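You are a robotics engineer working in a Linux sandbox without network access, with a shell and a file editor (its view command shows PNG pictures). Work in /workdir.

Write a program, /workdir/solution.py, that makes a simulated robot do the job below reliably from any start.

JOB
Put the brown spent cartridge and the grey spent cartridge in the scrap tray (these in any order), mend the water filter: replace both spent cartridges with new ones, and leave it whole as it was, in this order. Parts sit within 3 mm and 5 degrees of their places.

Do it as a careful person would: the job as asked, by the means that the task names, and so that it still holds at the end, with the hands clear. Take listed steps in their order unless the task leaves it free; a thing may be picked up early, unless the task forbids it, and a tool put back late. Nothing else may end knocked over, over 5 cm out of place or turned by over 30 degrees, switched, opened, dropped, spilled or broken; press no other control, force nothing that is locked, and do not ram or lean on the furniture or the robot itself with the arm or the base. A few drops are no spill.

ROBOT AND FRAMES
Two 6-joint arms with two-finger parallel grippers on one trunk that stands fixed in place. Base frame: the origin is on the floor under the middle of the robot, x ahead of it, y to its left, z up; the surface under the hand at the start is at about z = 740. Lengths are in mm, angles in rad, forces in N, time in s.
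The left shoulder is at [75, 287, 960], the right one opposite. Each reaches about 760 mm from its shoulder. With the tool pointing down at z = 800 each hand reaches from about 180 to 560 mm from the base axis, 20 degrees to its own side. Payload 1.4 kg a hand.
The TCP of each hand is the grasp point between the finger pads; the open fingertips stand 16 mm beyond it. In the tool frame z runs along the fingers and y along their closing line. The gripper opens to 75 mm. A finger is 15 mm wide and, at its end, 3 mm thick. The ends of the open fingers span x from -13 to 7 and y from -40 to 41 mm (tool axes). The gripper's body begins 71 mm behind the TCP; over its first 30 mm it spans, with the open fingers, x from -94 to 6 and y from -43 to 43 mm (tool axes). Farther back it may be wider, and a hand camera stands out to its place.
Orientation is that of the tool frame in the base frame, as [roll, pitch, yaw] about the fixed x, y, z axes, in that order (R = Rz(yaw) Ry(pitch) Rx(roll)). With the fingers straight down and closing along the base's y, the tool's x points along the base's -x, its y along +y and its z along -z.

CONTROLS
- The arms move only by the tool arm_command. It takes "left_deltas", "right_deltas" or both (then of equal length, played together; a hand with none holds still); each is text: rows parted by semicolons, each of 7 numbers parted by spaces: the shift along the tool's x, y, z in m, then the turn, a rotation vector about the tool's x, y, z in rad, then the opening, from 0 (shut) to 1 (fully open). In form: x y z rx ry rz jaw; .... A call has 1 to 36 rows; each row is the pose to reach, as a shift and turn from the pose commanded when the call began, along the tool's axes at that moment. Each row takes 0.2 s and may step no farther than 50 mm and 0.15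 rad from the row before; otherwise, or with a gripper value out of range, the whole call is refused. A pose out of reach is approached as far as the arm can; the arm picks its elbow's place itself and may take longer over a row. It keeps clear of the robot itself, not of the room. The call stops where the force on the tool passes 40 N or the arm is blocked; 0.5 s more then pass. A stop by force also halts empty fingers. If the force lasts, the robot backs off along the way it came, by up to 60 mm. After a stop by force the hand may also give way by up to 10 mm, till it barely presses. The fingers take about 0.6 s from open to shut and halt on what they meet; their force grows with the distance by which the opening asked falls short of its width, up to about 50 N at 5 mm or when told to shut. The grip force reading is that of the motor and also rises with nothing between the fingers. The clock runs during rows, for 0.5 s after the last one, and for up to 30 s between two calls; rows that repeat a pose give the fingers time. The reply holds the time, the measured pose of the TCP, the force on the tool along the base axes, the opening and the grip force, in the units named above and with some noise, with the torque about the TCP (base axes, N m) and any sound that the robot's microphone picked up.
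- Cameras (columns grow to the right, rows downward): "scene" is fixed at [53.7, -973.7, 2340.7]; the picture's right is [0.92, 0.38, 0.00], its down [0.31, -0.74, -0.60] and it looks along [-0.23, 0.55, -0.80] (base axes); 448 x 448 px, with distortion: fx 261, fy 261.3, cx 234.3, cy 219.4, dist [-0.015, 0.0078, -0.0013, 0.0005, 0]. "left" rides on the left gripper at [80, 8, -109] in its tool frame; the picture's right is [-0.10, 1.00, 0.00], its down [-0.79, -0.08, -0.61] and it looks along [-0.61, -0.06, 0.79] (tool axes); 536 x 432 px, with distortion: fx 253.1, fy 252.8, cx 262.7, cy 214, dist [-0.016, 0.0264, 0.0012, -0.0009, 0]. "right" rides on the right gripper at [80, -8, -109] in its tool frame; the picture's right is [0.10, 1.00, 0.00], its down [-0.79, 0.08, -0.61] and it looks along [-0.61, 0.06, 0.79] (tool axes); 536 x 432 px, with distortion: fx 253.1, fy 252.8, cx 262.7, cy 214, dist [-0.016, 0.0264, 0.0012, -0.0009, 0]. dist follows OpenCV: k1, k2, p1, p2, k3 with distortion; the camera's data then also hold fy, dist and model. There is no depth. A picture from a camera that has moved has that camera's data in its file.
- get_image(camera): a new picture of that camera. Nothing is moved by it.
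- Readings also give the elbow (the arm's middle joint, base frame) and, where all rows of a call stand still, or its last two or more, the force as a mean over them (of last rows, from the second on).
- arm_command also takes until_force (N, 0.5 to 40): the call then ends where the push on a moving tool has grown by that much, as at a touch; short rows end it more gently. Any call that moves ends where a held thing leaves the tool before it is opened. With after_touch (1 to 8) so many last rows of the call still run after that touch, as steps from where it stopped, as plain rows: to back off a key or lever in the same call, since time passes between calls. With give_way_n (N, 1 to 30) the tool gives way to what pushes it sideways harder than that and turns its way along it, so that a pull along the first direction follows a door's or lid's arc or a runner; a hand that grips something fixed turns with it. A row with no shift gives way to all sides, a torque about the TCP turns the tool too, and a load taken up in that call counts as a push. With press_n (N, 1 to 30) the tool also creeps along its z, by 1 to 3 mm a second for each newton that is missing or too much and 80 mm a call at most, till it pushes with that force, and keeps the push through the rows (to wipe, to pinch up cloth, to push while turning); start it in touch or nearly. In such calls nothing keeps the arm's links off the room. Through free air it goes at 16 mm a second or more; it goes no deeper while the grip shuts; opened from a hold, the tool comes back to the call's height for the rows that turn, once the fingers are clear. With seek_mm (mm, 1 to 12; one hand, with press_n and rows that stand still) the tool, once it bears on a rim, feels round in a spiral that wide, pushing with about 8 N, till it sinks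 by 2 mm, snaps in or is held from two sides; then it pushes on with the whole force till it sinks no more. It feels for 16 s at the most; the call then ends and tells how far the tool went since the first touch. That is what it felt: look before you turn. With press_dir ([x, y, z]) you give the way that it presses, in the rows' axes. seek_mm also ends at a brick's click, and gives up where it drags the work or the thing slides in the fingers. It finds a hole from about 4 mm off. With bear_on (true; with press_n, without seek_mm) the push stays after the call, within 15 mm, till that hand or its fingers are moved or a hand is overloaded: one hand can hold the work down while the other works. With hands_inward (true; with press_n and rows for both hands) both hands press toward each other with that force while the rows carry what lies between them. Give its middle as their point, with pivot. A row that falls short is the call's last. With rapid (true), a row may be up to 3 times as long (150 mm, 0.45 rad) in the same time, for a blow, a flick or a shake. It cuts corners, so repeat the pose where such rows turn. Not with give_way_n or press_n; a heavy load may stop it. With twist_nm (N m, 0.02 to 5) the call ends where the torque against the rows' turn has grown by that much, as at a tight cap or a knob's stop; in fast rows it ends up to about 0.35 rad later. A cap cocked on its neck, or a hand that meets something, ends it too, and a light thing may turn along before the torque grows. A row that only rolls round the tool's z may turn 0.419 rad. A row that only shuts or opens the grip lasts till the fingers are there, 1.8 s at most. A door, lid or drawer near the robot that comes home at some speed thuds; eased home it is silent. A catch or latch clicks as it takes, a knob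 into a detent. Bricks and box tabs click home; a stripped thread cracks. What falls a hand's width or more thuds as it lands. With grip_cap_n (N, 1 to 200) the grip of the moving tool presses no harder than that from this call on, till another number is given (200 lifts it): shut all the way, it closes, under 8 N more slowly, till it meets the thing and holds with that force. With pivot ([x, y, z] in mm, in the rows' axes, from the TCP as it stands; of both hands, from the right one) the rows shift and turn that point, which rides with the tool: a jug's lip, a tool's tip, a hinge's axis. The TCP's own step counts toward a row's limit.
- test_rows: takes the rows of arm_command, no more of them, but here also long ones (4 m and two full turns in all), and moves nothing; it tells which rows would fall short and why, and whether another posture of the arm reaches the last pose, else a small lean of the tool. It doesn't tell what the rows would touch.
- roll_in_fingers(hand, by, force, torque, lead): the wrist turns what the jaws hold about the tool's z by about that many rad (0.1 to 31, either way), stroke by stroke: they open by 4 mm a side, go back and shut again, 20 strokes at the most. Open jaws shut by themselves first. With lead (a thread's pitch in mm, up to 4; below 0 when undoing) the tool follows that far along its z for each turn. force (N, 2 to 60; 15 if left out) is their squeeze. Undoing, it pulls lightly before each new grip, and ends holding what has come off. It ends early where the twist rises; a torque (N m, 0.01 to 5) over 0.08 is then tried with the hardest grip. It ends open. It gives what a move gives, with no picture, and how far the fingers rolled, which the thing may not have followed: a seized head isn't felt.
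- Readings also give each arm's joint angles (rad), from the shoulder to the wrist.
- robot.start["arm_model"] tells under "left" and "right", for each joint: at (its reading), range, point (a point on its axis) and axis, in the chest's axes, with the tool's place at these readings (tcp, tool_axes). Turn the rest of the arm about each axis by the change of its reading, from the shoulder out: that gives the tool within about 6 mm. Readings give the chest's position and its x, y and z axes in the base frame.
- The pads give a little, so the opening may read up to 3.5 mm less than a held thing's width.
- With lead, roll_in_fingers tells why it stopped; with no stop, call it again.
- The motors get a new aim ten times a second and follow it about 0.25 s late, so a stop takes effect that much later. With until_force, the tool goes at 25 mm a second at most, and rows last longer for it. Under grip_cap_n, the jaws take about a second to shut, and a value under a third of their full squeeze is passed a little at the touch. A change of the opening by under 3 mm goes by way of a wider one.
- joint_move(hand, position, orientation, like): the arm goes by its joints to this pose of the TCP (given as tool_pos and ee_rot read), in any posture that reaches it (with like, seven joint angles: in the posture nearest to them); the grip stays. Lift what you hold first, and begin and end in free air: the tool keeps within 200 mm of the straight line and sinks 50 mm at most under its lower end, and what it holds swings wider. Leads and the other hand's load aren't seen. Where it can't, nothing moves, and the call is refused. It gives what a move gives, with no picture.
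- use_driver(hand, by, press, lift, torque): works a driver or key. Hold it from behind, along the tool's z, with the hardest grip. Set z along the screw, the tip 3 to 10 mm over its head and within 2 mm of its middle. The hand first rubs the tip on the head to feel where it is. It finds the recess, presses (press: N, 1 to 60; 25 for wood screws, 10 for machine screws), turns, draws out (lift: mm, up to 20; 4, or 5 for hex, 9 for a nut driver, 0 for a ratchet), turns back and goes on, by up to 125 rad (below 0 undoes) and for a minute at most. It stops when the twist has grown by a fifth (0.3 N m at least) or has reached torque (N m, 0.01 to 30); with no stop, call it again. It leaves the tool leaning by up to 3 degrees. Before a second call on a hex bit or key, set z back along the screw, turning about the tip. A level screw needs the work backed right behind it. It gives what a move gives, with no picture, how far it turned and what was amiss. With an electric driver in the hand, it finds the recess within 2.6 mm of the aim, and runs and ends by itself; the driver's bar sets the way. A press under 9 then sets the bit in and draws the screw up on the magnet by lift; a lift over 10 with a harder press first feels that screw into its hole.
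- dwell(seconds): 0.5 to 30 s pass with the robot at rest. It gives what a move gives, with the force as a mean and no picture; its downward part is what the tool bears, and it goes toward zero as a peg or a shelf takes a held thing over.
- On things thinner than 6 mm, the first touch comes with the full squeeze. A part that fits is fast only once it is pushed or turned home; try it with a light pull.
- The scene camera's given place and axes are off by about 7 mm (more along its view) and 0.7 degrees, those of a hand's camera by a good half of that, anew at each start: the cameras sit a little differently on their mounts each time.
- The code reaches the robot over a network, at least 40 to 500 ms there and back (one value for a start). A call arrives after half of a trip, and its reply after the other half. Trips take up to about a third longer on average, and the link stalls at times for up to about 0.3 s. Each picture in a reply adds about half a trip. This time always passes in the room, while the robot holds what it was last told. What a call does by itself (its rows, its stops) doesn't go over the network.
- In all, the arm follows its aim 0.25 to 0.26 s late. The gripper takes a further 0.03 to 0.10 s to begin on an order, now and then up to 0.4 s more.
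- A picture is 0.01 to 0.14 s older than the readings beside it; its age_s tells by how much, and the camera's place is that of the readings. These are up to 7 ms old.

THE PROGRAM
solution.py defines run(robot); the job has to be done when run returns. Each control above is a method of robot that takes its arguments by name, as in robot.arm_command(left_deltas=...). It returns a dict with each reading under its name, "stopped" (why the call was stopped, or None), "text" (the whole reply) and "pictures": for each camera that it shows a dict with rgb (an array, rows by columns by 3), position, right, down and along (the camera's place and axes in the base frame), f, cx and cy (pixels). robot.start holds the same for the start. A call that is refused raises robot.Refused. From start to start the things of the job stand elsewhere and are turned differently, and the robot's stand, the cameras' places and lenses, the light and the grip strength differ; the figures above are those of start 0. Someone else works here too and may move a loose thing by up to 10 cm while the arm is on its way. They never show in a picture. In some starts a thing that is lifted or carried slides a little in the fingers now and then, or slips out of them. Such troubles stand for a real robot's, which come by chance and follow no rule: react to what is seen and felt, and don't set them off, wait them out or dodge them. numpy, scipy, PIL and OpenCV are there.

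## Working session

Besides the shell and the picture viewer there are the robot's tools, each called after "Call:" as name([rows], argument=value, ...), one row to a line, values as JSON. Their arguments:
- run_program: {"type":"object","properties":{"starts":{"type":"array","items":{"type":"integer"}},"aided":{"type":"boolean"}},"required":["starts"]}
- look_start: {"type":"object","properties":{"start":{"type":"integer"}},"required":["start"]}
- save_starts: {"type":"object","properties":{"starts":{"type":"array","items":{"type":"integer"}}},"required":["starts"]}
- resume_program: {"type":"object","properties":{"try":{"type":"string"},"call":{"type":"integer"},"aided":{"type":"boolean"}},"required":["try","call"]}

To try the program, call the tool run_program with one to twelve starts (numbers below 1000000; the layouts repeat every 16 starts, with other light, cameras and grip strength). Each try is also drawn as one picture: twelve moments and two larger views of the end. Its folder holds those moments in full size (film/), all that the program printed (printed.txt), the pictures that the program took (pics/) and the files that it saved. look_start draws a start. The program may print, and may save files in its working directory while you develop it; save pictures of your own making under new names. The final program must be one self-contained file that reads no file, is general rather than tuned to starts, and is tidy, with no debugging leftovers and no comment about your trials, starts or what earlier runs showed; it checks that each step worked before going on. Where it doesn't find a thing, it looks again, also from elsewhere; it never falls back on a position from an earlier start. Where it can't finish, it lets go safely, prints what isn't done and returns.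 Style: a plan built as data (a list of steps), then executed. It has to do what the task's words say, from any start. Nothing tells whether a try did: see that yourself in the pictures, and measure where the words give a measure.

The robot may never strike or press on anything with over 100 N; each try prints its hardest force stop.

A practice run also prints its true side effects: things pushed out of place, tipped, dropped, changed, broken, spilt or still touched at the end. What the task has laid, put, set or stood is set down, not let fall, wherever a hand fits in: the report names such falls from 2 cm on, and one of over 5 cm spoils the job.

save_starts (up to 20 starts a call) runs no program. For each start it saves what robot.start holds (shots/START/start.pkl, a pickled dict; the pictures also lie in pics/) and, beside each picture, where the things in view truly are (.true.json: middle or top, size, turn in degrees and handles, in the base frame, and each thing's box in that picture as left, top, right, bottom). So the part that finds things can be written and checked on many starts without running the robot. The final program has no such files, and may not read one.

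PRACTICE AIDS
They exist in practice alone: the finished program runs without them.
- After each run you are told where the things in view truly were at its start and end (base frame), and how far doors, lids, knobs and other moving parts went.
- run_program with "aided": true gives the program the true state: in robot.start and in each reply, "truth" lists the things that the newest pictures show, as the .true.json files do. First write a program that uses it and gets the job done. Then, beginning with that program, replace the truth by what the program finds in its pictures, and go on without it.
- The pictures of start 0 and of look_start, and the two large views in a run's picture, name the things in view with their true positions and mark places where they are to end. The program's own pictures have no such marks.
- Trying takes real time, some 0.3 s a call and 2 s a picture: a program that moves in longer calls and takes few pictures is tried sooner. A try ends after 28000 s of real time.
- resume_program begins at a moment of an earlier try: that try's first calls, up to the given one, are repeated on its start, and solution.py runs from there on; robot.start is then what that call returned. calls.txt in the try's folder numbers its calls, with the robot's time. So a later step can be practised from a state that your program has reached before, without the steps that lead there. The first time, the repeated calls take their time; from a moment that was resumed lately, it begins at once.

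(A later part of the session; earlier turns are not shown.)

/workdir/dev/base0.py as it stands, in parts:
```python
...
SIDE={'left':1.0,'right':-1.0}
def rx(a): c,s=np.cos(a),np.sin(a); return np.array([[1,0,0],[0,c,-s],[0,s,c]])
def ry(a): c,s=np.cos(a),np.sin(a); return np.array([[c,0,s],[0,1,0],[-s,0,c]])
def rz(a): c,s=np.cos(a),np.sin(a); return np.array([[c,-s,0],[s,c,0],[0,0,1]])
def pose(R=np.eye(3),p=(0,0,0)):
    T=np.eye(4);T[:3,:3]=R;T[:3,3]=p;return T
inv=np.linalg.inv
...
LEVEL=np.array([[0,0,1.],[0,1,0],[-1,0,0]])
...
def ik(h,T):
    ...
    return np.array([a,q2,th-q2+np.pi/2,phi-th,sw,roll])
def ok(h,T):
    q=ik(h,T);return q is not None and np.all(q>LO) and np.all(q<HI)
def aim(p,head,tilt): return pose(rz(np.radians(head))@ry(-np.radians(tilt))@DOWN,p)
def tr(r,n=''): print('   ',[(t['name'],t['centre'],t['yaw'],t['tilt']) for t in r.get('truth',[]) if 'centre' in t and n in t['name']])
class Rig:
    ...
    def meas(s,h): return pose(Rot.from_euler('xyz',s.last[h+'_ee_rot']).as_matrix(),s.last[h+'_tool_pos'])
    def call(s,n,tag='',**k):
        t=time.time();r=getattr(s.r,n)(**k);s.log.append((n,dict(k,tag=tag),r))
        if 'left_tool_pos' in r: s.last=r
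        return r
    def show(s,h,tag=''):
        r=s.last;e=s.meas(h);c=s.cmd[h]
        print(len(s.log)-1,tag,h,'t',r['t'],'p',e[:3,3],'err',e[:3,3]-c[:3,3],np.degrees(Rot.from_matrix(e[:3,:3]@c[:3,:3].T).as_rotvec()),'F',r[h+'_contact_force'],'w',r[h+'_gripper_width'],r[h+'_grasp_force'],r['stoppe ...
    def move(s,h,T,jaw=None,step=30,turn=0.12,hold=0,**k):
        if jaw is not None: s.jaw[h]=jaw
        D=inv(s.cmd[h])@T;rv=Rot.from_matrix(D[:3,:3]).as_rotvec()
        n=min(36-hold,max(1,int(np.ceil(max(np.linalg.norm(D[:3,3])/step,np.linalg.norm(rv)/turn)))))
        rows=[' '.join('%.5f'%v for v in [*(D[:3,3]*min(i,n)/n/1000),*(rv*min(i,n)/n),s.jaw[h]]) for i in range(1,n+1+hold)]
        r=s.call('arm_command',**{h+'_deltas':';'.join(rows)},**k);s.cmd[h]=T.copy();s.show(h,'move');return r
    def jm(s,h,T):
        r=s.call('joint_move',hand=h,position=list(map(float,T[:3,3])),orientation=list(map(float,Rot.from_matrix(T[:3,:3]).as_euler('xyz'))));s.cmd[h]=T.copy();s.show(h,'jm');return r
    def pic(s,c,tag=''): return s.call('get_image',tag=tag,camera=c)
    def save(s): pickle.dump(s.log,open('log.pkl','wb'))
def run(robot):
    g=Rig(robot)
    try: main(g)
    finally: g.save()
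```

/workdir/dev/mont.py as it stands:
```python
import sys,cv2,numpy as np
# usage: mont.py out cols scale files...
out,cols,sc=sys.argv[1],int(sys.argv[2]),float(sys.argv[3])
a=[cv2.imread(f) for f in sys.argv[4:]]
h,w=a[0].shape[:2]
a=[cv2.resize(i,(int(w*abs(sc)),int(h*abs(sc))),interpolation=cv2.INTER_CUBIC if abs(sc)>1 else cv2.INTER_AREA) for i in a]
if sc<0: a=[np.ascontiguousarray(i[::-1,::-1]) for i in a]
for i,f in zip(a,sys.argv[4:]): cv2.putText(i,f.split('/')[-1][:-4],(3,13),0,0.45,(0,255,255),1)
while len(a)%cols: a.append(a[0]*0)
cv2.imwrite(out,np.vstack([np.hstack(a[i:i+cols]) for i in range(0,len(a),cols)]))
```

Call:
run_program(starts=[4], aided=true)

```text
start 4: the program ran to its end; ended at 20 s after 26 calls; force stops 0; side effects: none; picture: runs/004_start4/film.png
truly, at the start (base frame, mm): spent cartridge middle [380.0, -61.0, 828.0], turned -24.0 degrees; scrap tray top [308.0, 293.0, 744.0], turned -45.0 degrees; spent cartridge middle [462.0, -98.0, 828.0], turned -24.0 degrees; filter jug middle [433.0, -82.0, 811.0], turned -24.0 degrees; new cartridge middle [487.0, 143.0, 783.0], turned -40.0 degrees; new cartridge middle [644.0, -58.0, 783.0], turned 55.0 degrees; jug lid middle [411.0, -72.0, 894.0], turned -24.0 degrees; scrap tray middle [308.0, 293.0, 755.0], turned -45.0 degrees; leaflet middle [701.0, 168.0, 873.0], turned -41.0 degrees
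truly, at the end (base frame, mm): spent cartridge middle [380.0, -61.0, 828.0], turned -24.0 degrees; scrap tray top [308.0, 293.0, 744.0], turned -45.0 degrees; spent cartridge middle [462.0, -98.0, 828.0], turned -24.0 degrees; filter jug middle [433.0, -82.0, 811.0], turned -24.0 degrees; new cartridge middle [487.0, 143.0, 783.0], turned -40.0 degrees; new cartridge middle [644.0, -58.0, 783.0], turned 55.0 degrees; jug lid middle [411.0, -72.0, 894.0], turned -24.0 degrees; scrap tray middle [308.0, 293.0, 755.0], turned -45.0 degrees; leaflet middle [701.0, 168.0, 873.0], turned -41.0 degrees
t_top_z': [740.0, 770.0]}, {'name': 'leaflet', 'centre': [701.0, 168.0, 873.0], 'size': [420.0, 193.0, 265.0], 'yaw': -41.0, 'tilt': 0, 'foot_top_z': [740.0, 1005.0]}]
1 move left t 2.4 p [300.7 149.9 960.3] err [ 0.7 -0.1  0.3] [0.54 0.28 0.35] F [1.5, -1.3, 1.0] w 75.1 0.1 None {}
2 move right t 5.2 p [ 373.  -164.2 1012. ] err [-38.  -92.2   2. ] [ 0.22 -0.33  5.92] F [-4.6, -1.5, -2.2] w 75.3 0.1 None {'right hand out of reach, approached as far as the arm can': 'row 11 (row 11: joint 4 at its end (1 is at the shoulder); short by 10.0 mm and 0.017 rad)'}
4 move right t 6.5 p [ 376.9 -162.4  953.5] err [-34.1 -90.4   3.5] [ 0.18 -0.25  6.03] F [4.5, 0.4, 2.1] w 75.3 0.1 None {}
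7 move right t 8.6 p [ 375.8 -164.2  910.9] err [-35.2 -92.2   4.9] [ 0.25 -0.4   5.8 ] F [-0.4, 0.4, 0.4] w 75.3 0.1 None {}
10 move right t 10.2 p [ 374.9 -164.6  908.9] err [-36.1 -92.6   2.9] [ 0.11 -0.29  5.8 ] F [-1.0, 0.0, 0.4] w 0.0 39.7 None {'left_mean force': [1.13, -1.19, 0.92], 'right_mean force': [-1.62, -0.31, 0.0]}
    [('filter jug', [433.0, -82.0, 811.0], -24.0, 0), ('jug lid', [411.0, -72.0, 894.0], -24.0, 0)]
13 move right t 11.8 p [ 375.6 -164.5  912.2] err [-35.4 -92.5   0.2] [ 0.04 -0.14  5.8 ] F [-0.5, -0.6, -0.8] w 0.0 40.0 None {}
    [('filter jug', [433.0, -82.0, 811.0], -24.0, 0), ('jug lid', [411.0, -72.0, 894.0], -24.0, 0)]
15 move right t 13.0 p [ 374.8 -164.9  917.1] err [-36.2 -92.9  -0.9] [-0.09  0.34  5.8 ] F [-1.7, -1.0, -0.6] w 0.0 39.7 None {}
    [('filter jug', [433.0, -82.0, 811.0], -24.0, 0), ('jug lid', [411.0, -72.0, 894.0], -24.0, 0)]
17 move right t 14.3 p [ 374.9 -165.   923.2] err [-36.1 -93.   -0.8] [-0.09  0.34  5.8 ] F [-0.5, -0.2, -1.0] w 0.0 39.5 None {}
    [('filter jug', [433.0, -82.0, 811.0], -24.0, 0), ('jug lid', [411.0, -72.0, 894.0], -24.0, 0)]
19 move right t 15.6 p [ 374.3 -164.8  931. ] err [-36.7 -92.8  -1. ] [-0.09  0.34  5.8 ] F [-0.5, 0.0, -1.5] w 0.0 38.9 None {}
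    [('filter jug', [433.0, -82.0, 811.0], -24.0, 0), ('jug lid', [411.0, -72.0, 894.0], -24.0, 0)]
21 move right t 17.2 p [ 374.1 -164.7  942.6] err [-36.9 -92.7  -2.4] [-0.15  0.49  5.8 ] F [0.8, 0.1, -0.8] w 0.0 39.3 None {}
    [('filter jug', [433.0, -82.0, 811.0], -24.0, 0), ('jug lid', [411.0, -72.0, 894.0], -24.0, 0)]
23 move right t 19.5 p [ 373.6 -165.1  969.2] err [-37.4 -93.1  -0.8] [-0.09  0.34  5.8 ] F [-0.3, -0.5, -1.2] w 0.0 39.5 None {}
    [('filter jug', [433.0, -82.0, 811.0], -24.0, 0), ('jug lid', [411.0, -72.0, 894.0], -24.0, 0)]
```

```bash
cd /workdir; python3 - <<'E'
s=open('dev/base0.py').read()
s=s.replace("def ok(h,T):",'''def fk(h,q):
    a,q2,q3,q4,sw,roll=q;th=q2+q3-np.pi/2;phi=th+q4
    r=20+264*np.sin(q2)+245*np.cos(th)+60*np.sin(th)+74*np.cos(phi)
    z=264*np.cos(q2)-245*np.sin(th)+60*np.cos(th)-74*np.sin(phi)
    R=rz(a)@ry(phi)@rz(sw)@rx(roll)@LEVEL
    return pose(R,np.array([60+r*np.cos(a),300*SIDE[h]+r*np.sin(a),960+z])+R@[44,0,166.3])
def ok(h,T):''')
s=s.replace("s.cmd[h]=T.copy();s.show(h,'move');return r","""s.cmd[h]=T.copy();s.show(h,'move')
        if r['stopped'] or any('reach' in k for k in r): s.cmd[h]=s.meas(h)
        return r
    def go(s,h,T,jaw=None):
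        if jaw is not None: s.jaw[h]=jaw
        if not ok(h,T): print('NOT OK',T[:3,3],ik(h,T));return
        q0=ik(h,s.cmd[h]);q1=ik(h,T)
        n=int(max(np.abs(q1-q0).sum()/0.14,np.linalg.norm(T[:3,3]-s.cmd[h][:3,3])/25))+1;n=min(n,36)
        Ds=[inv(s.cmd[h])@fk(h,q0+(q1-q0)*i/n) for i in range(1,n+1)]
        rows=[' '.join('%.5f'%v for v in [*(D[:3,3]/1000),*Rot.from_matrix(D[:3,:3]).as_rotvec(),s.jaw[h]]) for D in Ds]
        r=s.call('arm_command',**{h+'_deltas':';'.join(rows)});s.cmd[h]=T.copy();s.show(h,'go')
        if r['stopped'] or any('reach' in k for k in r): s.cmd[h]=s.meas(h)
        return r""")
open('dev/base0.py','w').write(s)
E
cat > dev/e2.py <<'E'
def main(g):
    h='right'
    g.go('left',aim([300,150,960],-55,30))
    g.go(h,aim([411,-72,1000],-24,10));g.pic(h)
    g.go(h,aim([411,-72,945],-24,0));g.pic(h);g.pic('left')
    g.move(h,aim([411,-72,904],-24,0),step=10);g.pic(h);g.pic('left')
    g.move(h,g.cmd[h],jaw=0);tr(g.pic(h),'jug');g.pic('left')
    for z in (912,918,924,932,945,960):
        g.move(h,aim([411,-72,z],-24,0),step=4);tr(g.pic('left'),'jug')
    g.pic(h);g.pic('scene')
E
cat dev/base0.py dev/e2.py > solution.py
```

```text
(no output)
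```

Call:
run_program(starts=[4], aided=true)

```text
start 4: the program ran to its end; ended at 26 s after 26 calls; force stops 0; side effects: wf lid is still touched; picture: runs/005_start4/film.png
truly, at the start (base frame, mm): spent cartridge middle [380.0, -61.0, 828.0], turned -24.0 degrees; scrap tray top [308.0, 293.0, 744.0], turned -45.0 degrees; spent cartridge middle [462.0, -98.0, 828.0], turned -24.0 degrees; filter jug middle [433.0, -82.0, 811.0], turned -24.0 degrees; new cartridge middle [487.0, 143.0, 783.0], turned -40.0 degrees; new cartridge middle [644.0, -58.0, 783.0], turned 55.0 degrees; jug lid middle [411.0, -72.0, 894.0], turned -24.0 degrees; scrap tray middle [308.0, 293.0, 755.0], turned -45.0 degrees; leaflet middle [701.0, 168.0, 873.0], turned -41.0 degrees
truly, at the end (base frame, mm): spent cartridge middle [380.0, -61.0, 828.0], turned -24.0 degrees; scrap tray top [308.0, 293.0, 744.0], turned -45.0 degrees; spent cartridge middle [463.0, -98.0, 828.0], turned -24.0 degrees; filter jug middle [433.0, -82.0, 811.0], turned -24.0 degrees; new cartridge middle [487.0, 143.0, 783.0], turned -40.0 degrees; new cartridge middle [644.0, -58.0, 783.0], turned 55.0 degrees; jug lid middle [410.0, -73.0, 946.0], turned -24.0 degrees; scrap tray middle [308.0, 293.0, 755.0], turned -45.0 degrees; leaflet middle [701.0, 168.0, 873.0], turned -41.0 degrees
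1 go left t 5.2 p [299.7 150.7 959.9] err [-0.3  0.7 -0.1] [0.31 0.12 0.24] F [2.4, -1.4, 1.5] w 75.1 0.1 None {}
2 go right t 11.9 p [ 409.6  -75.  1000.2] err [-1.4 -3.   0.2] [0.26 0.36 0.32] F [-6.0, -4.0, -3.8] w 75.3 0.0 None {}
4 go right t 13.5 p [411.2 -71.4 949.2] err [0.2 0.6 4.2] [ 0.29 -0.57  0.19] F [0.8, 1.7, 1.9] w 75.3 0.1 None {}
7 move right t 15.6 p [411.  -71.3 905.5] err [0.  0.7 1.5] [ 0.1  -0.29  0.25] F [3.0, 1.9, 3.1] w 75.2 0.1 None {}
10 move right t 17.3 p [410.6 -71.5 905.1] err [-0.4  0.5  1.1] [ 0.08 -0.04 -0.1 ] F [-6.9, -2.8, -0.3] w 17.7 56.9 None {'left_mean force': [1.14, -1.23, 0.78], 'right_mean force': [-0.26, -0.26, 0.51]}
    [('filter jug', [433.0, -82.0, 811.0], -24.0, 0), ('jug lid', [411.0, -72.0, 894.0], -24.0, 0)]
13 move right t 18.8 p [410.7 -71.1 910.6] err [-0.3  0.9 -1.4] [ 0.02  0.12 -0.1 ] F [2.5, 1.0, -0.4] w 17.7 56.9 None {'heard': 'pop'}
    [('filter jug', [433.0, -82.0, 811.0], -24.0, 0), ('jug lid', [411.0, -72.0, 899.0], -24.0, 0)]
15 move right t 20.0 p [410.2 -71.  914.5] err [-0.8  1.  -3.5] [-0.09  0.29 -0.04] F [-8.5, -4.8, -3.1] w 17.7 56.7 None {}
    [('filter jug', [433.0, -82.0, 811.0], -24.0, 0), ('jug lid', [411.0, -72.0, 904.0], -24.0, 0)]
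17 move right t 21.3 p [410.9 -71.4 921.8] err [-0.1  0.6 -2.2] [-0.01  0.19 -0.1 ] F [-2.4, -1.5, -1.0] w 17.7 56.7 None {}
    [('filter jug', [433.0, -82.0, 811.0], -24.0, 0), ('jug lid', [411.0, -72.0, 910.0], -24.0, 0)]
19 move right t 22.5 p [410.5 -72.2 928.7] err [-0.5 -0.2 -3.3] [-0.18  0.39 -0.1 ] F [-8.6, -4.1, -3.4] w 17.7 57.4 None {}
    [('filter jug', [433.0, -82.0, 811.0], -24.0, 0), ('jug lid', [411.0, -72.0, 917.0], -24.0, 0)]
21 move right t 24.2 p [409.4 -71.6 941.5] err [-1.6  0.4 -3.5] [-0.09  0.29  0.02] F [-2.9, -1.7, -1.4] w 17.7 57.0 None {}
    [('filter jug', [433.0, -82.0, 811.0], -24.0, 0), ('jug lid', [410.0, -72.0, 930.0], -24.0, 0)]
23 move right t 25.8 p [408.7 -72.3 958.2] err [-2.3 -0.3 -1.8] [0.01 0.25 0.02] F [-4.9, -2.7, -3.4] w 17.7 56.9 None {}
    [('filter jug', [433.0, -82.0, 811.0], -24.0, 0), ('jug lid', [409.0, -73.0, 946.0], -24.0, 0)]
```

```bash
cd /workdir; ls runs/005_start4/pics/*.png | xargs -n1 basename | tr '\n' ' '; P=runs/005_start4/pics; python3 dev/mont.py dev/m.png 3 -1.1 $(ls $P/*right.png | tail -5) $(ls $P/*left.png | sed -n '2p;4p;$p') $(ls $P/*scene.png | tail -1)
```

```text
000_left.png 000_right.png 000_scene.png 005_right.png 007_right.png 008_left.png 010_right.png 011_left.png 014_right.png 015_left.png 017_left.png 019_left.png 021_left.png 024_left.png 026_left.png 028_left.png 029_right.png 030_scene.png 
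```

View /workdir/dev/m.png

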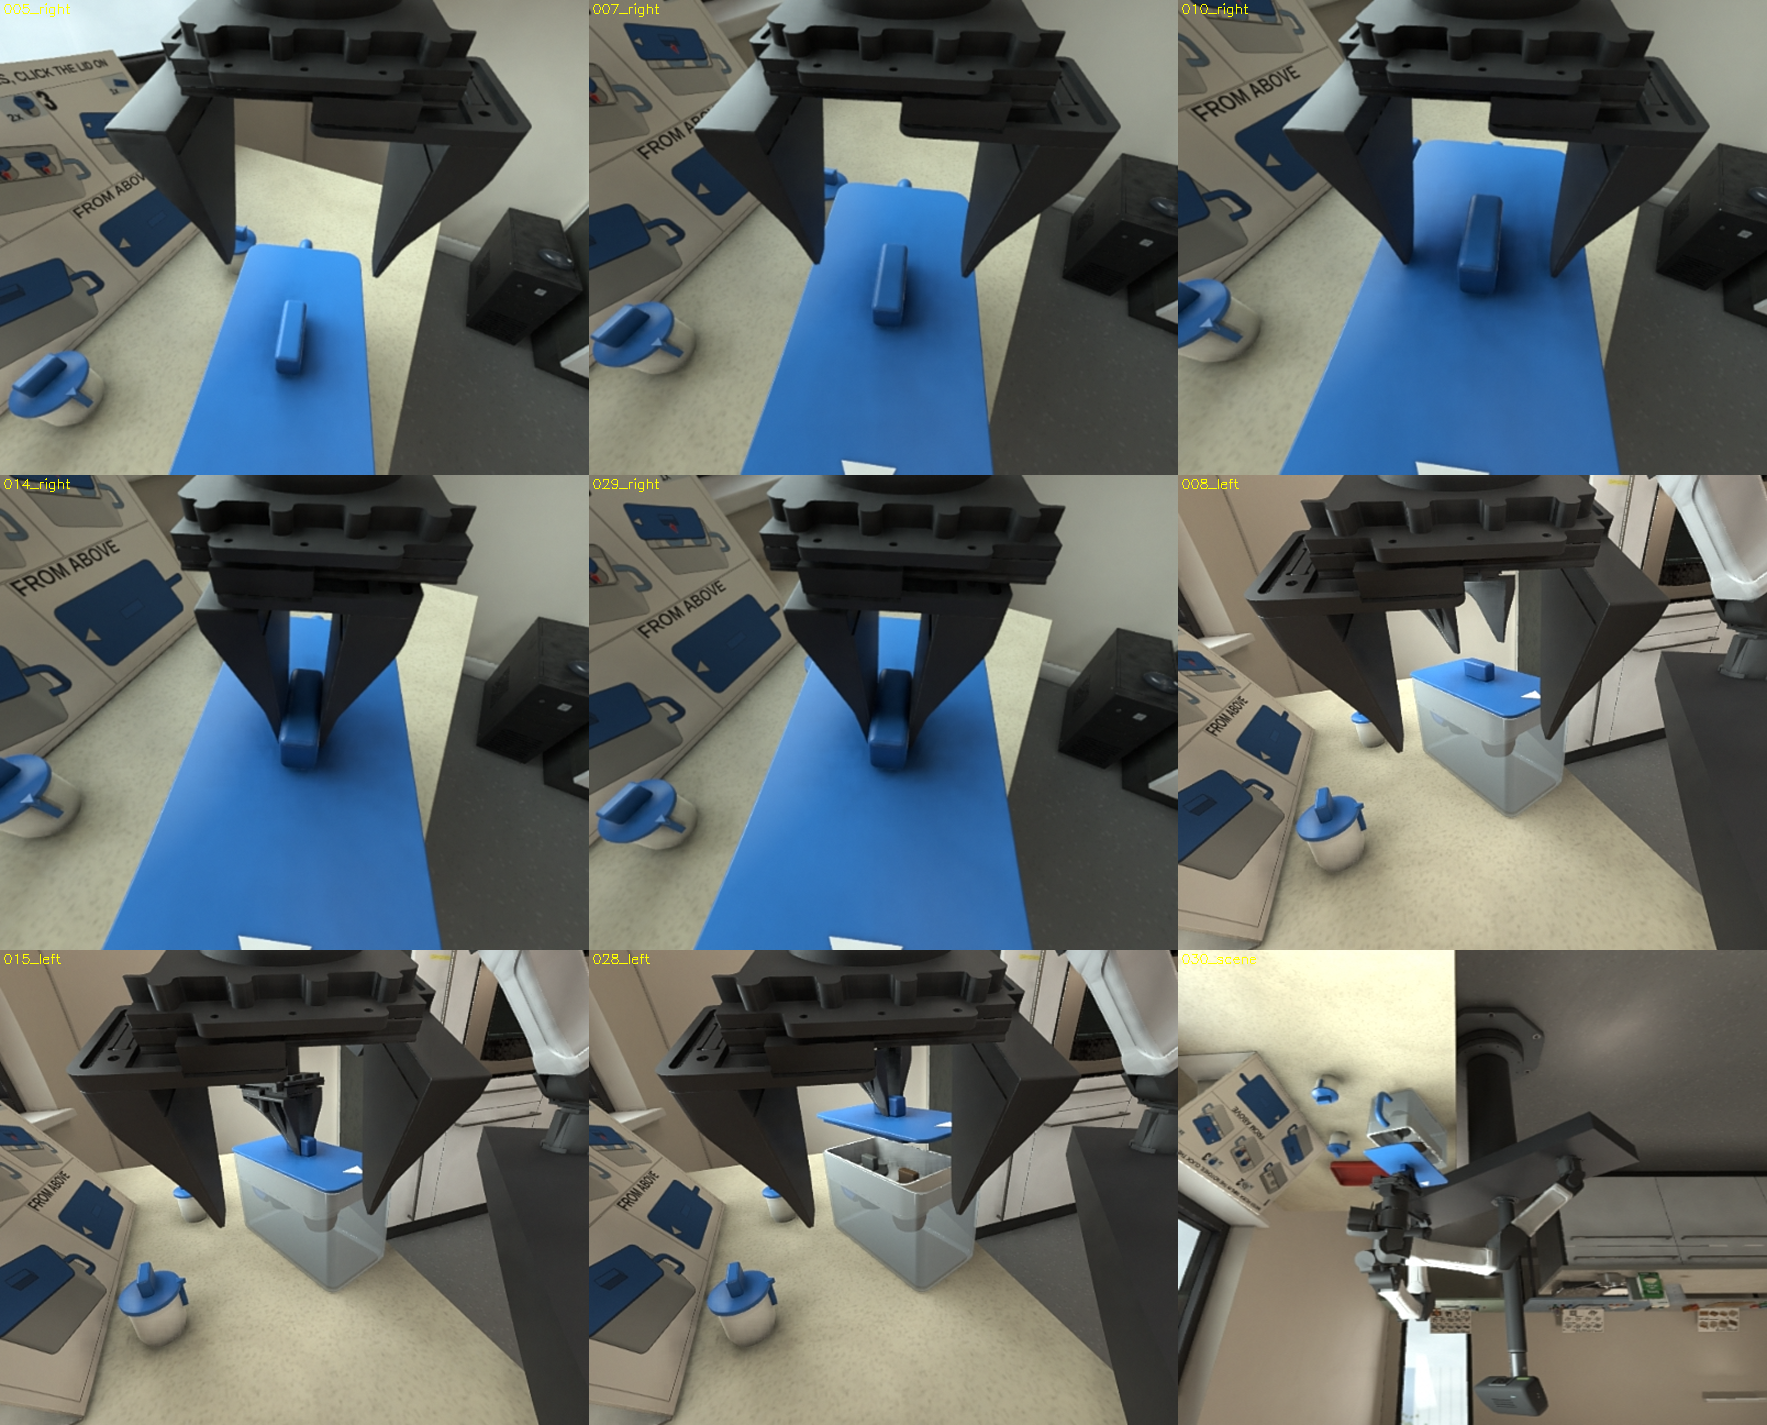

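```bash
cd /workdir; cat > dev/e3.py <<'E'
def main(g):
    h='right';g.jaw[h]=0
    g.go(h,aim([400,-450,980],-24,0))
    h='left'
    for T in [aim([400,-70,1000],-24,20),aim([380,-20,1020],-60,15),aim([400,-40,990],10,15),aim([381,-58,940],-24,15)]:
        g.go(h,T);g.pic(h)
    for p,dst,tl in (([381,-58],[280,270],15),([463,-95],[335,320],30)):
        g.go(h,aim(p+[915],-24,tl),jaw=0.6);g.pic(h)
        g.move(h,aim(p+[864],-24,tl),step=10);g.pic(h)
        g.move(h,g.cmd[h],jaw=0);tr(g.pic(h),'spent')
        for z in (872,885,915,975):
            g.move(h,aim(p+[z],-24,tl),step=5);tr(g.pic(h),'spent')
        g.go(h,aim(dst+[960],0,tl))
        g.move(h,aim(dst+[835],0,tl));g.pic(h)
        g.move(h,aim(dst+[822],0,tl),step=3);tr(g.pic(h),'spent')
        g.move(h,g.cmd[h],jaw=0.6)
        g.move(h,aim(dst+[960],0,tl));tr(g.pic(h),'spent')
    for T in [aim([400,-70,1000],-24,20),aim([380,-20,1020],-60,15),aim([400,-40,990],10,15),aim([400,-40,950],40,0),aim([381,-58,940],-24,15),aim([430,-80,900],-24,20),aim([400,-80,930],-90,10)]:
        g.go(h,T,jaw=1);g.pic(h)
    g.go(h,aim([350,100,980],-24,0))
    for T in [aim([487,143,900],-40,0),aim([487,143,860],-40,0),aim([500,150,860],10,10),aim([497,153,860],50,20)]:
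        g.go(h,T,jaw=1);g.pic(h)
    tr(g.pic('scene'))
E
cat dev/base0.py dev/e3.py > solution.py
```

```text
(no output)
```

Call:
resume_program(try="005_start4", call=23, aided=true)

```text
start 4: the program ran to its end; ended at 118 s after 69 calls; force stops 1, the hardest at 40 N; side effects: wf lid is still touched; picture: runs/006_start4/film.png
truly, at the start (base frame, mm): spent cartridge middle [380.0, -61.0, 828.0], turned -24.0 degrees; scrap tray top [308.0, 293.0, 744.0], turned -45.0 degrees; spent cartridge middle [462.0, -98.0, 828.0], turned -24.0 degrees; filter jug middle [433.0, -82.0, 811.0], turned -24.0 degrees; new cartridge middle [487.0, 143.0, 783.0], turned -40.0 degrees; new cartridge middle [644.0, -58.0, 783.0], turned 55.0 degrees; jug lid middle [411.0, -72.0, 894.0], turned -24.0 degrees; scrap tray middle [308.0, 293.0, 755.0], turned -45.0 degrees; leaflet middle [701.0, 168.0, 873.0], turned -41.0 degrees
truly, at the end (base frame, mm): spent cartridge middle [281.0, 276.0, 787.0], turned -9.0 degrees; scrap tray top [308.0, 293.0, 744.0], turned -45.0 degrees; spent cartridge middle [340.0, 315.0, 787.0], turned -3.0 degrees; filter jug middle [476.0, 35.0, 798.0], turned -18.0 degrees; new cartridge middle [487.0, 143.0, 783.0], turned -40.0 degrees; new cartridge middle [644.0, -58.0, 783.0], turned 55.0 degrees; jug lid middle [405.0, -452.0, 966.0], turned -24.0 degrees; leaflet middle [701.0, 168.0, 873.0], turned -41.0 degrees; scrap tray middle [308.0, 293.0, 755.0], turned -45.0 degrees
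ve left t 88.6 p [337.1 319.4 834.5] err [ 2.1 -0.6 12.5] [-0.42 -1.51  0.24] F [-2.6, 0.5, 6.2] w 11.5 57.1 None {'stops so far': '1, the hardest at 40 N'}
    [('spent cartridge', [281.0, 276.0, 787.0], -9.0, 0), ('spent cartridge', [339.0, 315.0, 787.0], -3.0, 1)]
48 move left t 89.9 p [338.7 319.8 833.5] err [ 3.7 -0.2 11.5] [-0.17 -1.91  0.21] F [-1.3, 0.1, 3.8] w 45.3 0.1 None {'left_mean force': [-1.0, 0.22, 3.98], 'right_mean force': [-0.12, 0.25, -0.86], 'stops so far': '1, the hardest at 40 N'}
49 move left t 91.5 p [333.8 318.6 961.9] err [-1.2 -1.4  1.9] [-0.22 -0.83  0.24] F [-1.0, -0.7, -3.2] w 45.3 0.1 None {'stops so far': '1, the hardest at 40 N'}
    [('spent cartridge', [281.0, 276.0, 787.0], -9.0, 0), ('spent cartridge', [340.0, 315.0, 787.0], -3.0, 0)]
NOT OK [ 400.  -70. 1000.] None
NOT OK [ 380.  -20. 1020.] [-0.79  0.83  0.46  1.6  -0.07  0.25]
NOT OK [400. -40. 990.] None
NOT OK [400. -40. 950.] None
55 go left t 100.0 p [380.4 -56.8 948.1] err [-0.6  1.2  8.1] [-0.64 -1.23 -0.01] F [-3.7, 4.8, -2.6] w 74.8 0.1 None {'stops so far': '1, the hardest at 40 N'}
57 go left t 101.9 p [428.8 -82.7 910.7] err [-1.2 -2.7 10.7] [-0.57 -0.81 -0.06] F [-9.0, 8.3, -3.0] w 74.8 0.1 None {'stops so far': '1, the hardest at 40 N'}
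NOT OK [400. -80. 930.] None
60 go left t 105.7 p [350.5  98.3 984.4] err [ 0.5 -1.7  4.4] [ 0.   -1.19 -0.21] F [5.6, -3.9, 1.9] w 74.8 0.0 None {'stops so far': '1, the hardest at 40 N'}
61 go left t 109.4 p [514.6 129.4 904.9] err [ 27.6 -13.6   4.9] [-3.06 -7.9   0.28] F [-10.8, 4.4, -5.1] w 74.8 0.0 None {'stops so far': '1, the hardest at 40 N'}
63 go left t 111.0 p [489.3 140.1 874. ] err [ 2.3 -2.9 14. ] [-0.43 -1.73  0.33] F [8.3, -4.4, 5.7] w 74.8 0.1 None {'stops so far': '1, the hardest at 40 N'}
65 go left t 114.5 p [499.4 147.6 867.1] err [-0.6 -2.4  7.1] [-0.4  -0.5  -0.26] F [9.7, -3.1, 0.0] w 74.8 0.0 None {'stops so far': '1, the hardest at 40 N'}
67 go left t 117.3 p [496.8 151.9 868. ] err [-0.2 -1.1  8. ] [-0.25 -0.74 -0.16] F [5.4, -1.3, 0.6] w 74.8 0.0 None {'stops so far': '1, the hardest at 40 N'}
    [('spent cartridge', [281.0, 276.0, 787.0], -9.0, 0), ('spent cartridge', [340.0, 315.0, 787.0], -3.0, 0), ('filter jug', [476.0, 35.0, 798.0], -18.0, 90), ('new cartridge', [487.0, 143.0, 783.0], -40.0, 0), ('new cartridge', [644.0, -58.0, 783.0], 55.0, 0), ('jug lid', [405.0, -452.0, 966.0], -24.0, 1), ('leaflet', [701.0, 168.0, 873.0], -41.0, 0), ('scrap tray', [308.0, 293.0, 755.0], -45.0, 0)]
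```

```bash
cd /workdir; sed -e "s/{.*mean force.*}//; s/'stops so far.*//; s/spent cartridge/sp/g" runs/006_start4/printed.txt | head -48 | cut -c1-260; P=runs/006_start4/pics; ls $P/*left.png | wc -l; python3 dev/mont.py dev/m.png 4 -0.9 $(ls $P/*left.png | sed -n '5,12p;16,23p')
```

```text
1 go right t 29.6 p [ 405.8 -452.1  977.3] err [ 5.8 -2.1 -2.7] [-0.46  0.46  0.02] F [1.7, -0.4, -1.1] w 17.5 56.9 None {}
NOT OK [ 400.  -70. 1000.] None
NOT OK [ 380.  -20. 1020.] [-0.79  0.83  0.46  1.6  -0.07  0.25]
NOT OK [400. -40. 990.] None
5 go left t 37.3 p [380.9 -58.  942.1] err [-0.1  0.   2.1] [-0.66 -0.03 -0.43] F [-3.1, 2.1, -0.7] w 75.1 0.1 None {}
7 go left t 38.6 p [380.3 -59.5 913.5] err [-0.7 -1.5 -1.5] [ 0.08  0.39 -0.12] F [2.1, -3.8, 1.2] w 44.8 0.0 None {}
9 move left t 40.7 p [379.7 -58.9 875.3] err [-1.3 -0.9 11.3] [-0.63 -0.24 -0.23] F [0.8, -0.8, 5.7] w 45.0 0.0 None {}
11 move left t 42.5 p [374.5 -70.2 875.7] err [ -6.5 -12.2  11.7] [-3.05  0.69  0.04] F [0.0, -3.3, 3.7] w 11.7 56.6 None 
    [('sp', [381.0, -61.0, 828.0], -27.0, 0), ('sp', [462.0, -99.0, 828.0], -25.0, 0)]
13 move left t 43.7 p [374.5 -69.8 876.1] err [ -6.5 -11.8   4.1] [-2.88  0.8   0.18] F [-5.5, 3.7, -2.6] w 11.7 57.1 None {}
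    [('sp', [381.0, -61.0, 828.0], -27.0, 0), ('sp', [462.0, -98.0, 828.0], -25.0, 0)]
15 move left t 45.2 p [374.9 -68.7 885.8] err [ -6.1 -10.7   0.8] [-2.48  0.76  0.12] F [-4.9, 3.3, -4.1] w 11.7 57.0 None {}
    [('sp', [381.0, -60.0, 837.0], -27.0, 1), ('sp', [462.0, -98.0, 828.0], -25.0, 0)]
17 move left t 47.2 p [375.4 -68.2 910.4] err [ -5.6 -10.2  -4.6] [-1.87  1.06 -0.15] F [-3.0, 0.9, -2.9] w 11.7 57.1 None {}
    [('sp', [381.0, -59.0, 862.0], -28.0, 1), ('sp', [462.0, -98.0, 828.0], -25.0, 0)]
19 move left t 50.5 p [392.1 -76.4 973.8] err [ 11.1 -18.4  -1.2] [-4.03 -2.68 -0.5 ] F [-8.0, 9.1, -7.3] w 11.7 57.0 None {}
    [('sp', [401.0, -69.0, 924.0], -28.0, 4), ('sp', [462.0, -98.0, 828.0], -25.0, 0)]
21 go left t 57.8 p [279.5 267.7 959.5] err [-0.5 -2.3 -0.5] [-0.09  0.22 -0.23] F [1.4, -0.6, 0.9] w 11.6 56.9 None {}
22 move left t 59.5 p [282.6 266.8 834.7] err [ 2.6 -3.2 -0.3] [-0.31 -0.18 -0.17] F [0.6, -0.5, 1.6] w 11.6 56.8 None {}
24 move left t 61.3 p [280.7 267.6 829.6] err [ 0.7 -2.4  7.6] [-0.42  0.1  -0.32] F [-2.9, -0.2, 11.8] w 11.6 57.1 None {}
    [('sp', [282.0, 267.0, 787.0], -4.0, 1), ('sp', [462.0, -98.0, 828.0], -25.0, 0)]
26 move left t 62.6 p [284.1 265.8 829.8] err [ 4.1 -4.2  7.8] [-0.75 -0.7  -0.47] F [-3.3, 1.9, 8.5] w 44.5 0.2 None 
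27 move left t 64.2 p [281.1 267.9 957.7] err [ 1.1 -2.1 -2.3] [-0.59  0.22 -0.36] F [-0.3, -0.1, -2.6] w 44.6 0.0 None {}
    [('sp', [283.0, 277.0, 787.0], -10.0, 0), ('sp', [462.0, -98.0, 828.0], -25.0, 0)]
29 go left t 70.5 p [461.4 -97.2 918.6] err [-1.6 -2.2  3.6] [-0.36 -0.37 -0.49] F [-8.9, 9.8, -3.3] w 44.6 0.0 None {}
31 move left t 72.6 p [461.5 -96.7 880.8] err [-1.5 -1.7 16.8] [-0.66 -0.55 -0.43] F [2.8, -4.1, 7.3] w 44.3 0.0 None {}
33 move left t 74.1 p [ 457.2 -107.7  881.1] err [ -5.8 -12.7  17.1] [-2.71 -0.22 -0.6 ] F [0.1, -3.2, 3.9] w 11.5 57.1 None 
    [('sp', [283.0, 277.0, 787.0], -10.0, 0), ('sp', [462.0, -98.0, 828.0], -28.0, 1)]
35 move left t 75.4 p [ 457.1 -107.4  881.5] err [ -5.9 -12.4   9.5] [-2.6  -0.08 -0.57] F [-7.4, 6.2, -1.6] w 11.5 57.2 None {}
    [('sp', [283.0, 277.0, 787.0], -10.0, 0), ('sp', [462.0, -98.0, 829.0], -28.0, 1)]
37 move left t 76.8 p [ 457.5 -107.6  885.9] err [ -5.5 -12.6   0.9] [-2.39  0.15 -0.5 ] F [-5.2, 3.4, -3.0] w 11.5 56.9 None {}
    [('sp', [283.0, 277.0, 787.0], -10.0, 0), ('sp', [462.0, -98.0, 833.0], -28.0, 1)]
39 move left t 79.1 p [ 457.4 -106.8  914.6] err [ -5.6 -11.8  -0.4] [-2.06  0.44 -0.38] F [-4.5, 3.8, -1.2] w 11.5 57.3 None {}
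    [('sp', [283.0, 277.0, 787.0], -10.0, 0), ('sp', [462.0, -97.0, 861.0], -28.0, 1)]
41 move left t 81.8 p [ 465.1 -113.3  957.9] err [  2.1 -18.3 -17.1] [-4.37 -1.95 -0.5 ] F [-7.9, 5.6, -7.1] w 11.5 56.7 None {'left hand out of reach, approached as far as the arm can': "row 9 (row 9: the arm can't take that pose from this posture; short by 6
    [('sp', [283.0, 277.0, 787.0], -10.0, 0), ('sp', [459.0, -93.0, 883.0], -28.0, 1)]
43 go left t 82.9 p [ 461.4 -107.6  930.4] err [ 126.4 -427.6  -29.6] [ -2.21   0.84 -24.51] F [1.6, -1.7, 0.0] w 11.5 57.4 stopped in row 2 (left hand): the force on the tool passed its limit at 40 N (the readings are from after the stop); the commanded pose 
44 move left t 86.8 p [327.6 317.9 836. ] err [-7.4 -2.1  1. ] [-0.53  0.49  0.19] F [1.6, -0.6, -1.9] w 11.5 56.7 None {
46 move left t 88.6 p [337.1 319.4 834.5] err [ 2.1 -0.6 12.5] [-0.42 -1.51  0.24] F [-2.6, 0.5, 6.2] w 11.5 57.1 None {
    [('sp', [281.0, 276.0, 787.0], -9.0, 0), ('sp', [339.0, 315.0, 787.0], -3.0, 1)]
48 move left t 89.9 p [338.7 319.8 833.5] err [ 3.7 -0.2 11.5] [-0.17 -1.91  0.21] F [-1.3, 0.1, 3.8] w 45.3 0.1 None 
49 move left t 91.5 p [333.8 318.6 961.9] err [-1.2 -1.4  1.9] [-0.22 -0.83  0.24] F [-1.0, -0.7, -3.2] w 45.3 0.1 None {
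    [('sp', [281.0, 276.0, 787.0], -9.0, 0), ('sp', [340.0, 315.0, 787.0], -3.0, 0)]
NOT OK [ 400.  -70. 1000.] None
NOT OK [ 380.  -20. 1020.] [-0.79  0.83  0.46  1.6  -0.07  0.25]
NOT OK [400. -40. 990.] None
NOT OK [400. -40. 950.] None
55 go left t 100.0 p [380.4 -56.8 948.1] err [-0.6  1.2  8.1] [-0.64 -1.23 -0.01] F [-3.7, 4.8, -2.6] w 74.8 0.1 None {
35
```

View /workdir/dev/m.png

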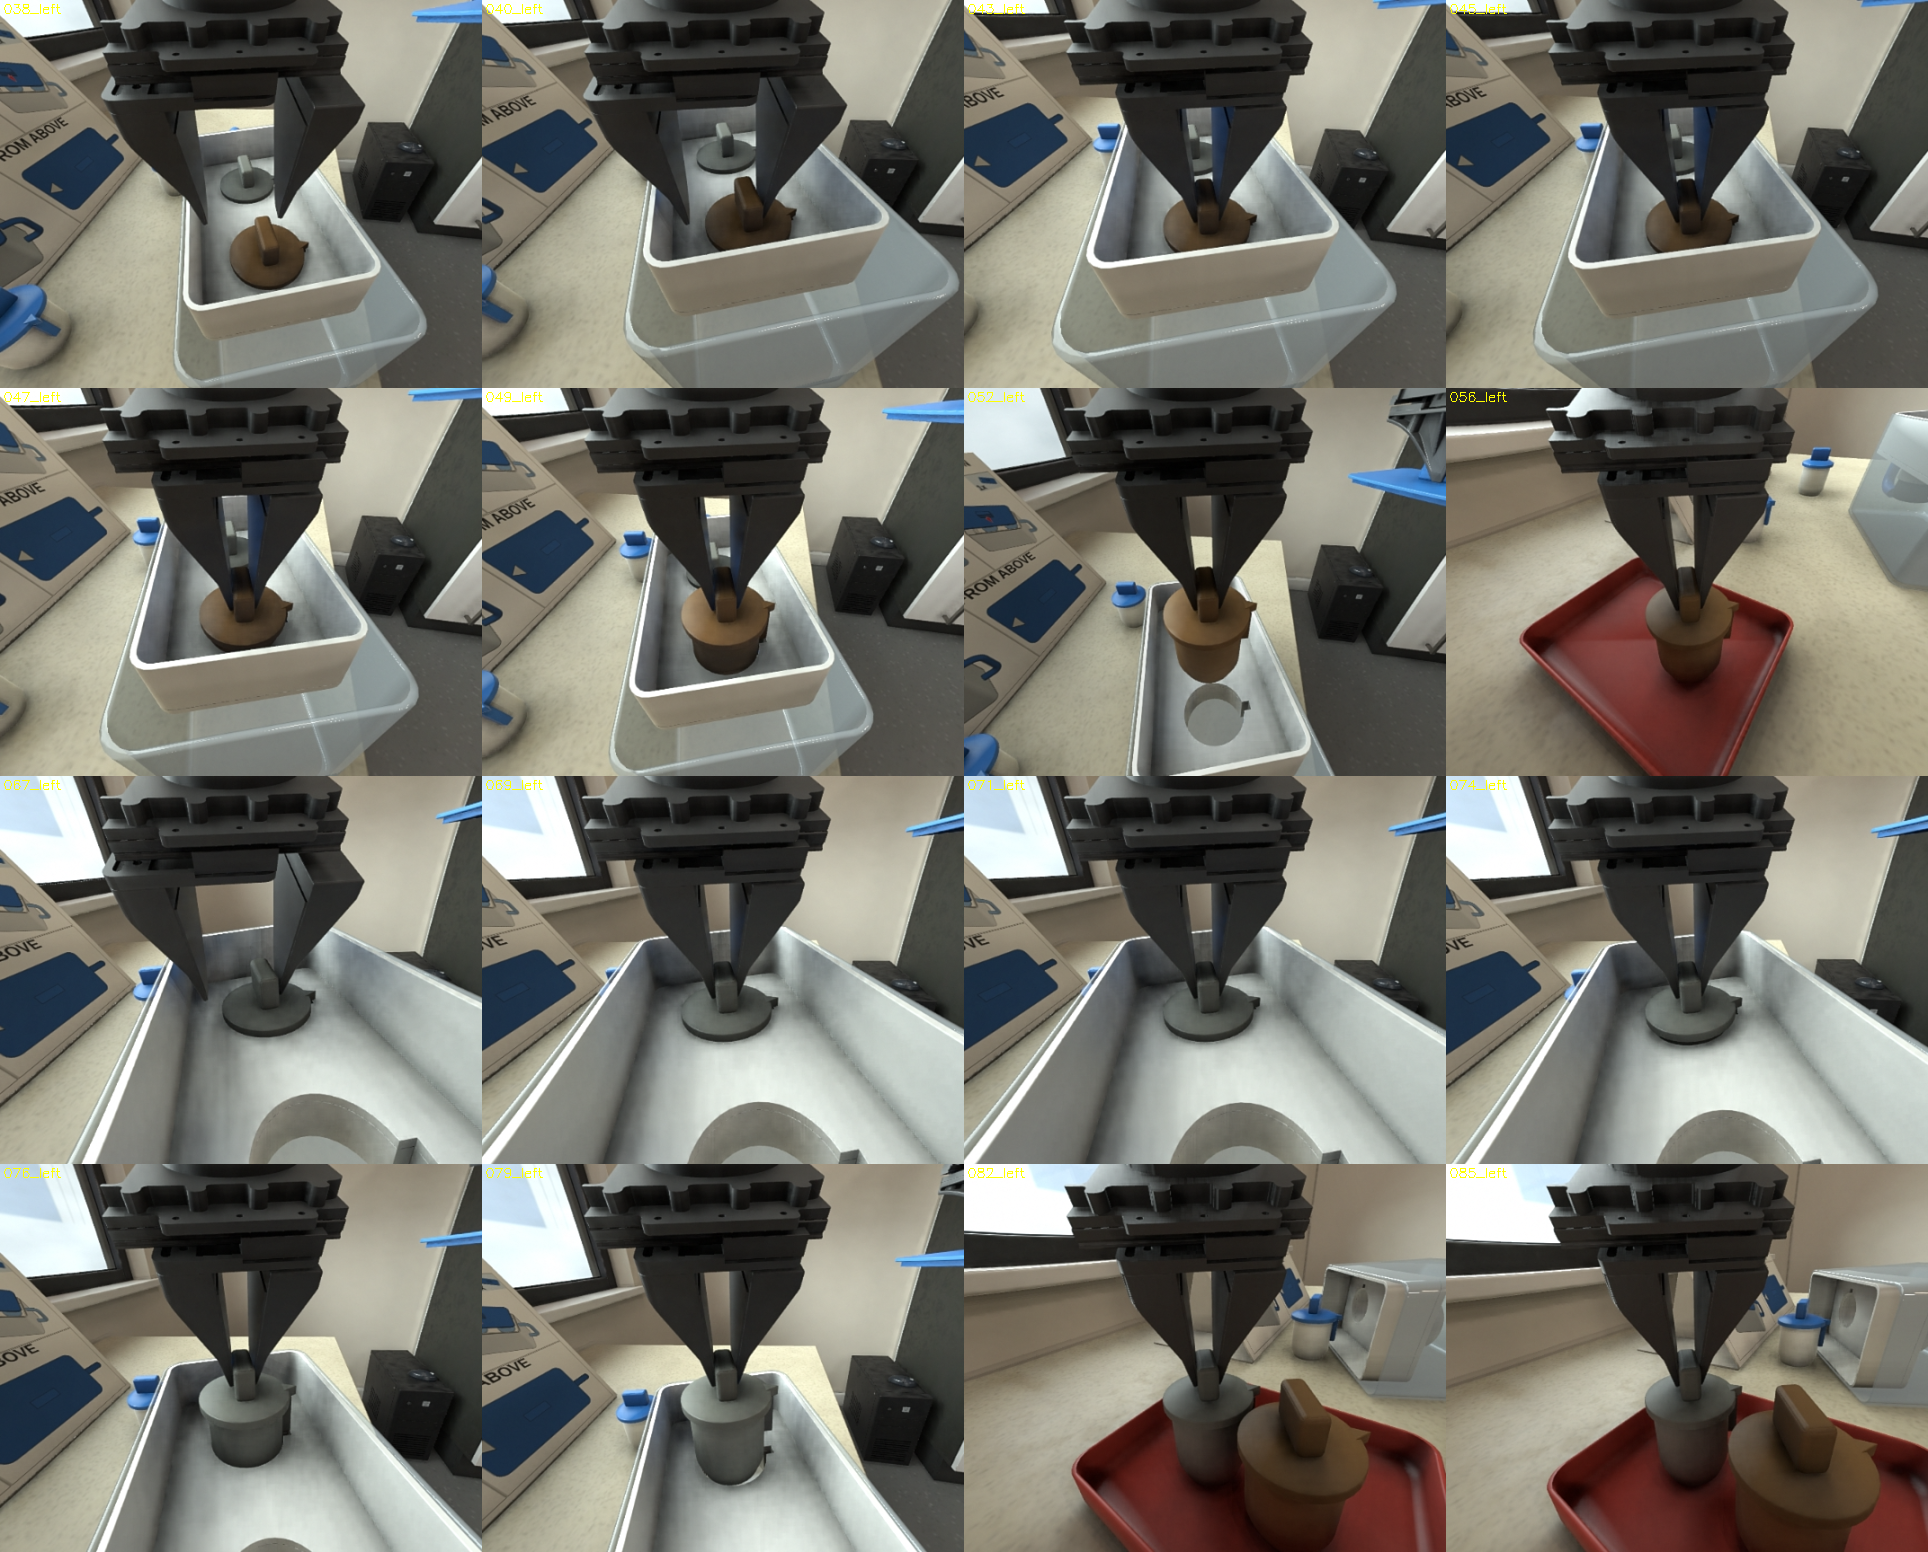

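```bash
cd /workdir; grep -o "stopped in row 2.*" runs/006_start4/printed.txt; P=runs/006_start4/pics; ls $P/*left.png | tail -5; cat > dev/crop.py <<'E'
import sys,cv2,numpy as np
# crop.py out cols size  file,cx,cy,half ...   (coords in the 180-degree turned picture)
out,cols,S=sys.argv[1],int(sys.argv[2]),int(sys.argv[3]);a=[]
for s in sys.argv[4:]:
    f,x,y,h=s.split(',');x,y,h=float(x),float(y),float(h);im=np.ascontiguousarray(cv2.imread(f)[::-1,::-1]);k=S/2/h
    i=cv2.warpAffine(im,np.array([[k,0,S/2-k*x],[0,k,S/2-k*y]]),(S,S),flags=cv2.INTER_CUBIC)
    a.append((255*(i/255.)**0.75).astype(np.uint8))
while len(a)%cols: a.append(a[0]*0)
cv2.imwrite(out,np.vstack([np.hstack(a[i:i+cols]) for i in range(0,len(a),cols)]))
E
L=($(ls $P/*left.png | tail -4)); python3 dev/crop.py dev/m.png 3 500 $P/085_left.png,390,310,110 $P/052_left.png,272,260,80 ${L[1]},260,290,80 ${L[3]},260,280,90 runs/005_start4/pics/028_left.png,138,325,50 $P/052_left.png,480,90,55
```

```text
stopped in row 2 (left hand): the force on the tool passed its limit at 40 N (the readings are from after the stop); the commanded pose is now the measured one {'stops so far': '1, the hardest at 40 N', 'stopped in row 2 (left hand)': 'the force on the tool passed its limit at 40 N (the readings are from after the stop); the commanded pose is now the measured one'}
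runs/006_start4/pics/099_left.png
runs/006_start4/pics/103_left.png
runs/006_start4/pics/105_left.png
runs/006_start4/pics/108_left.png
runs/006_start4/pics/110_left.png
```

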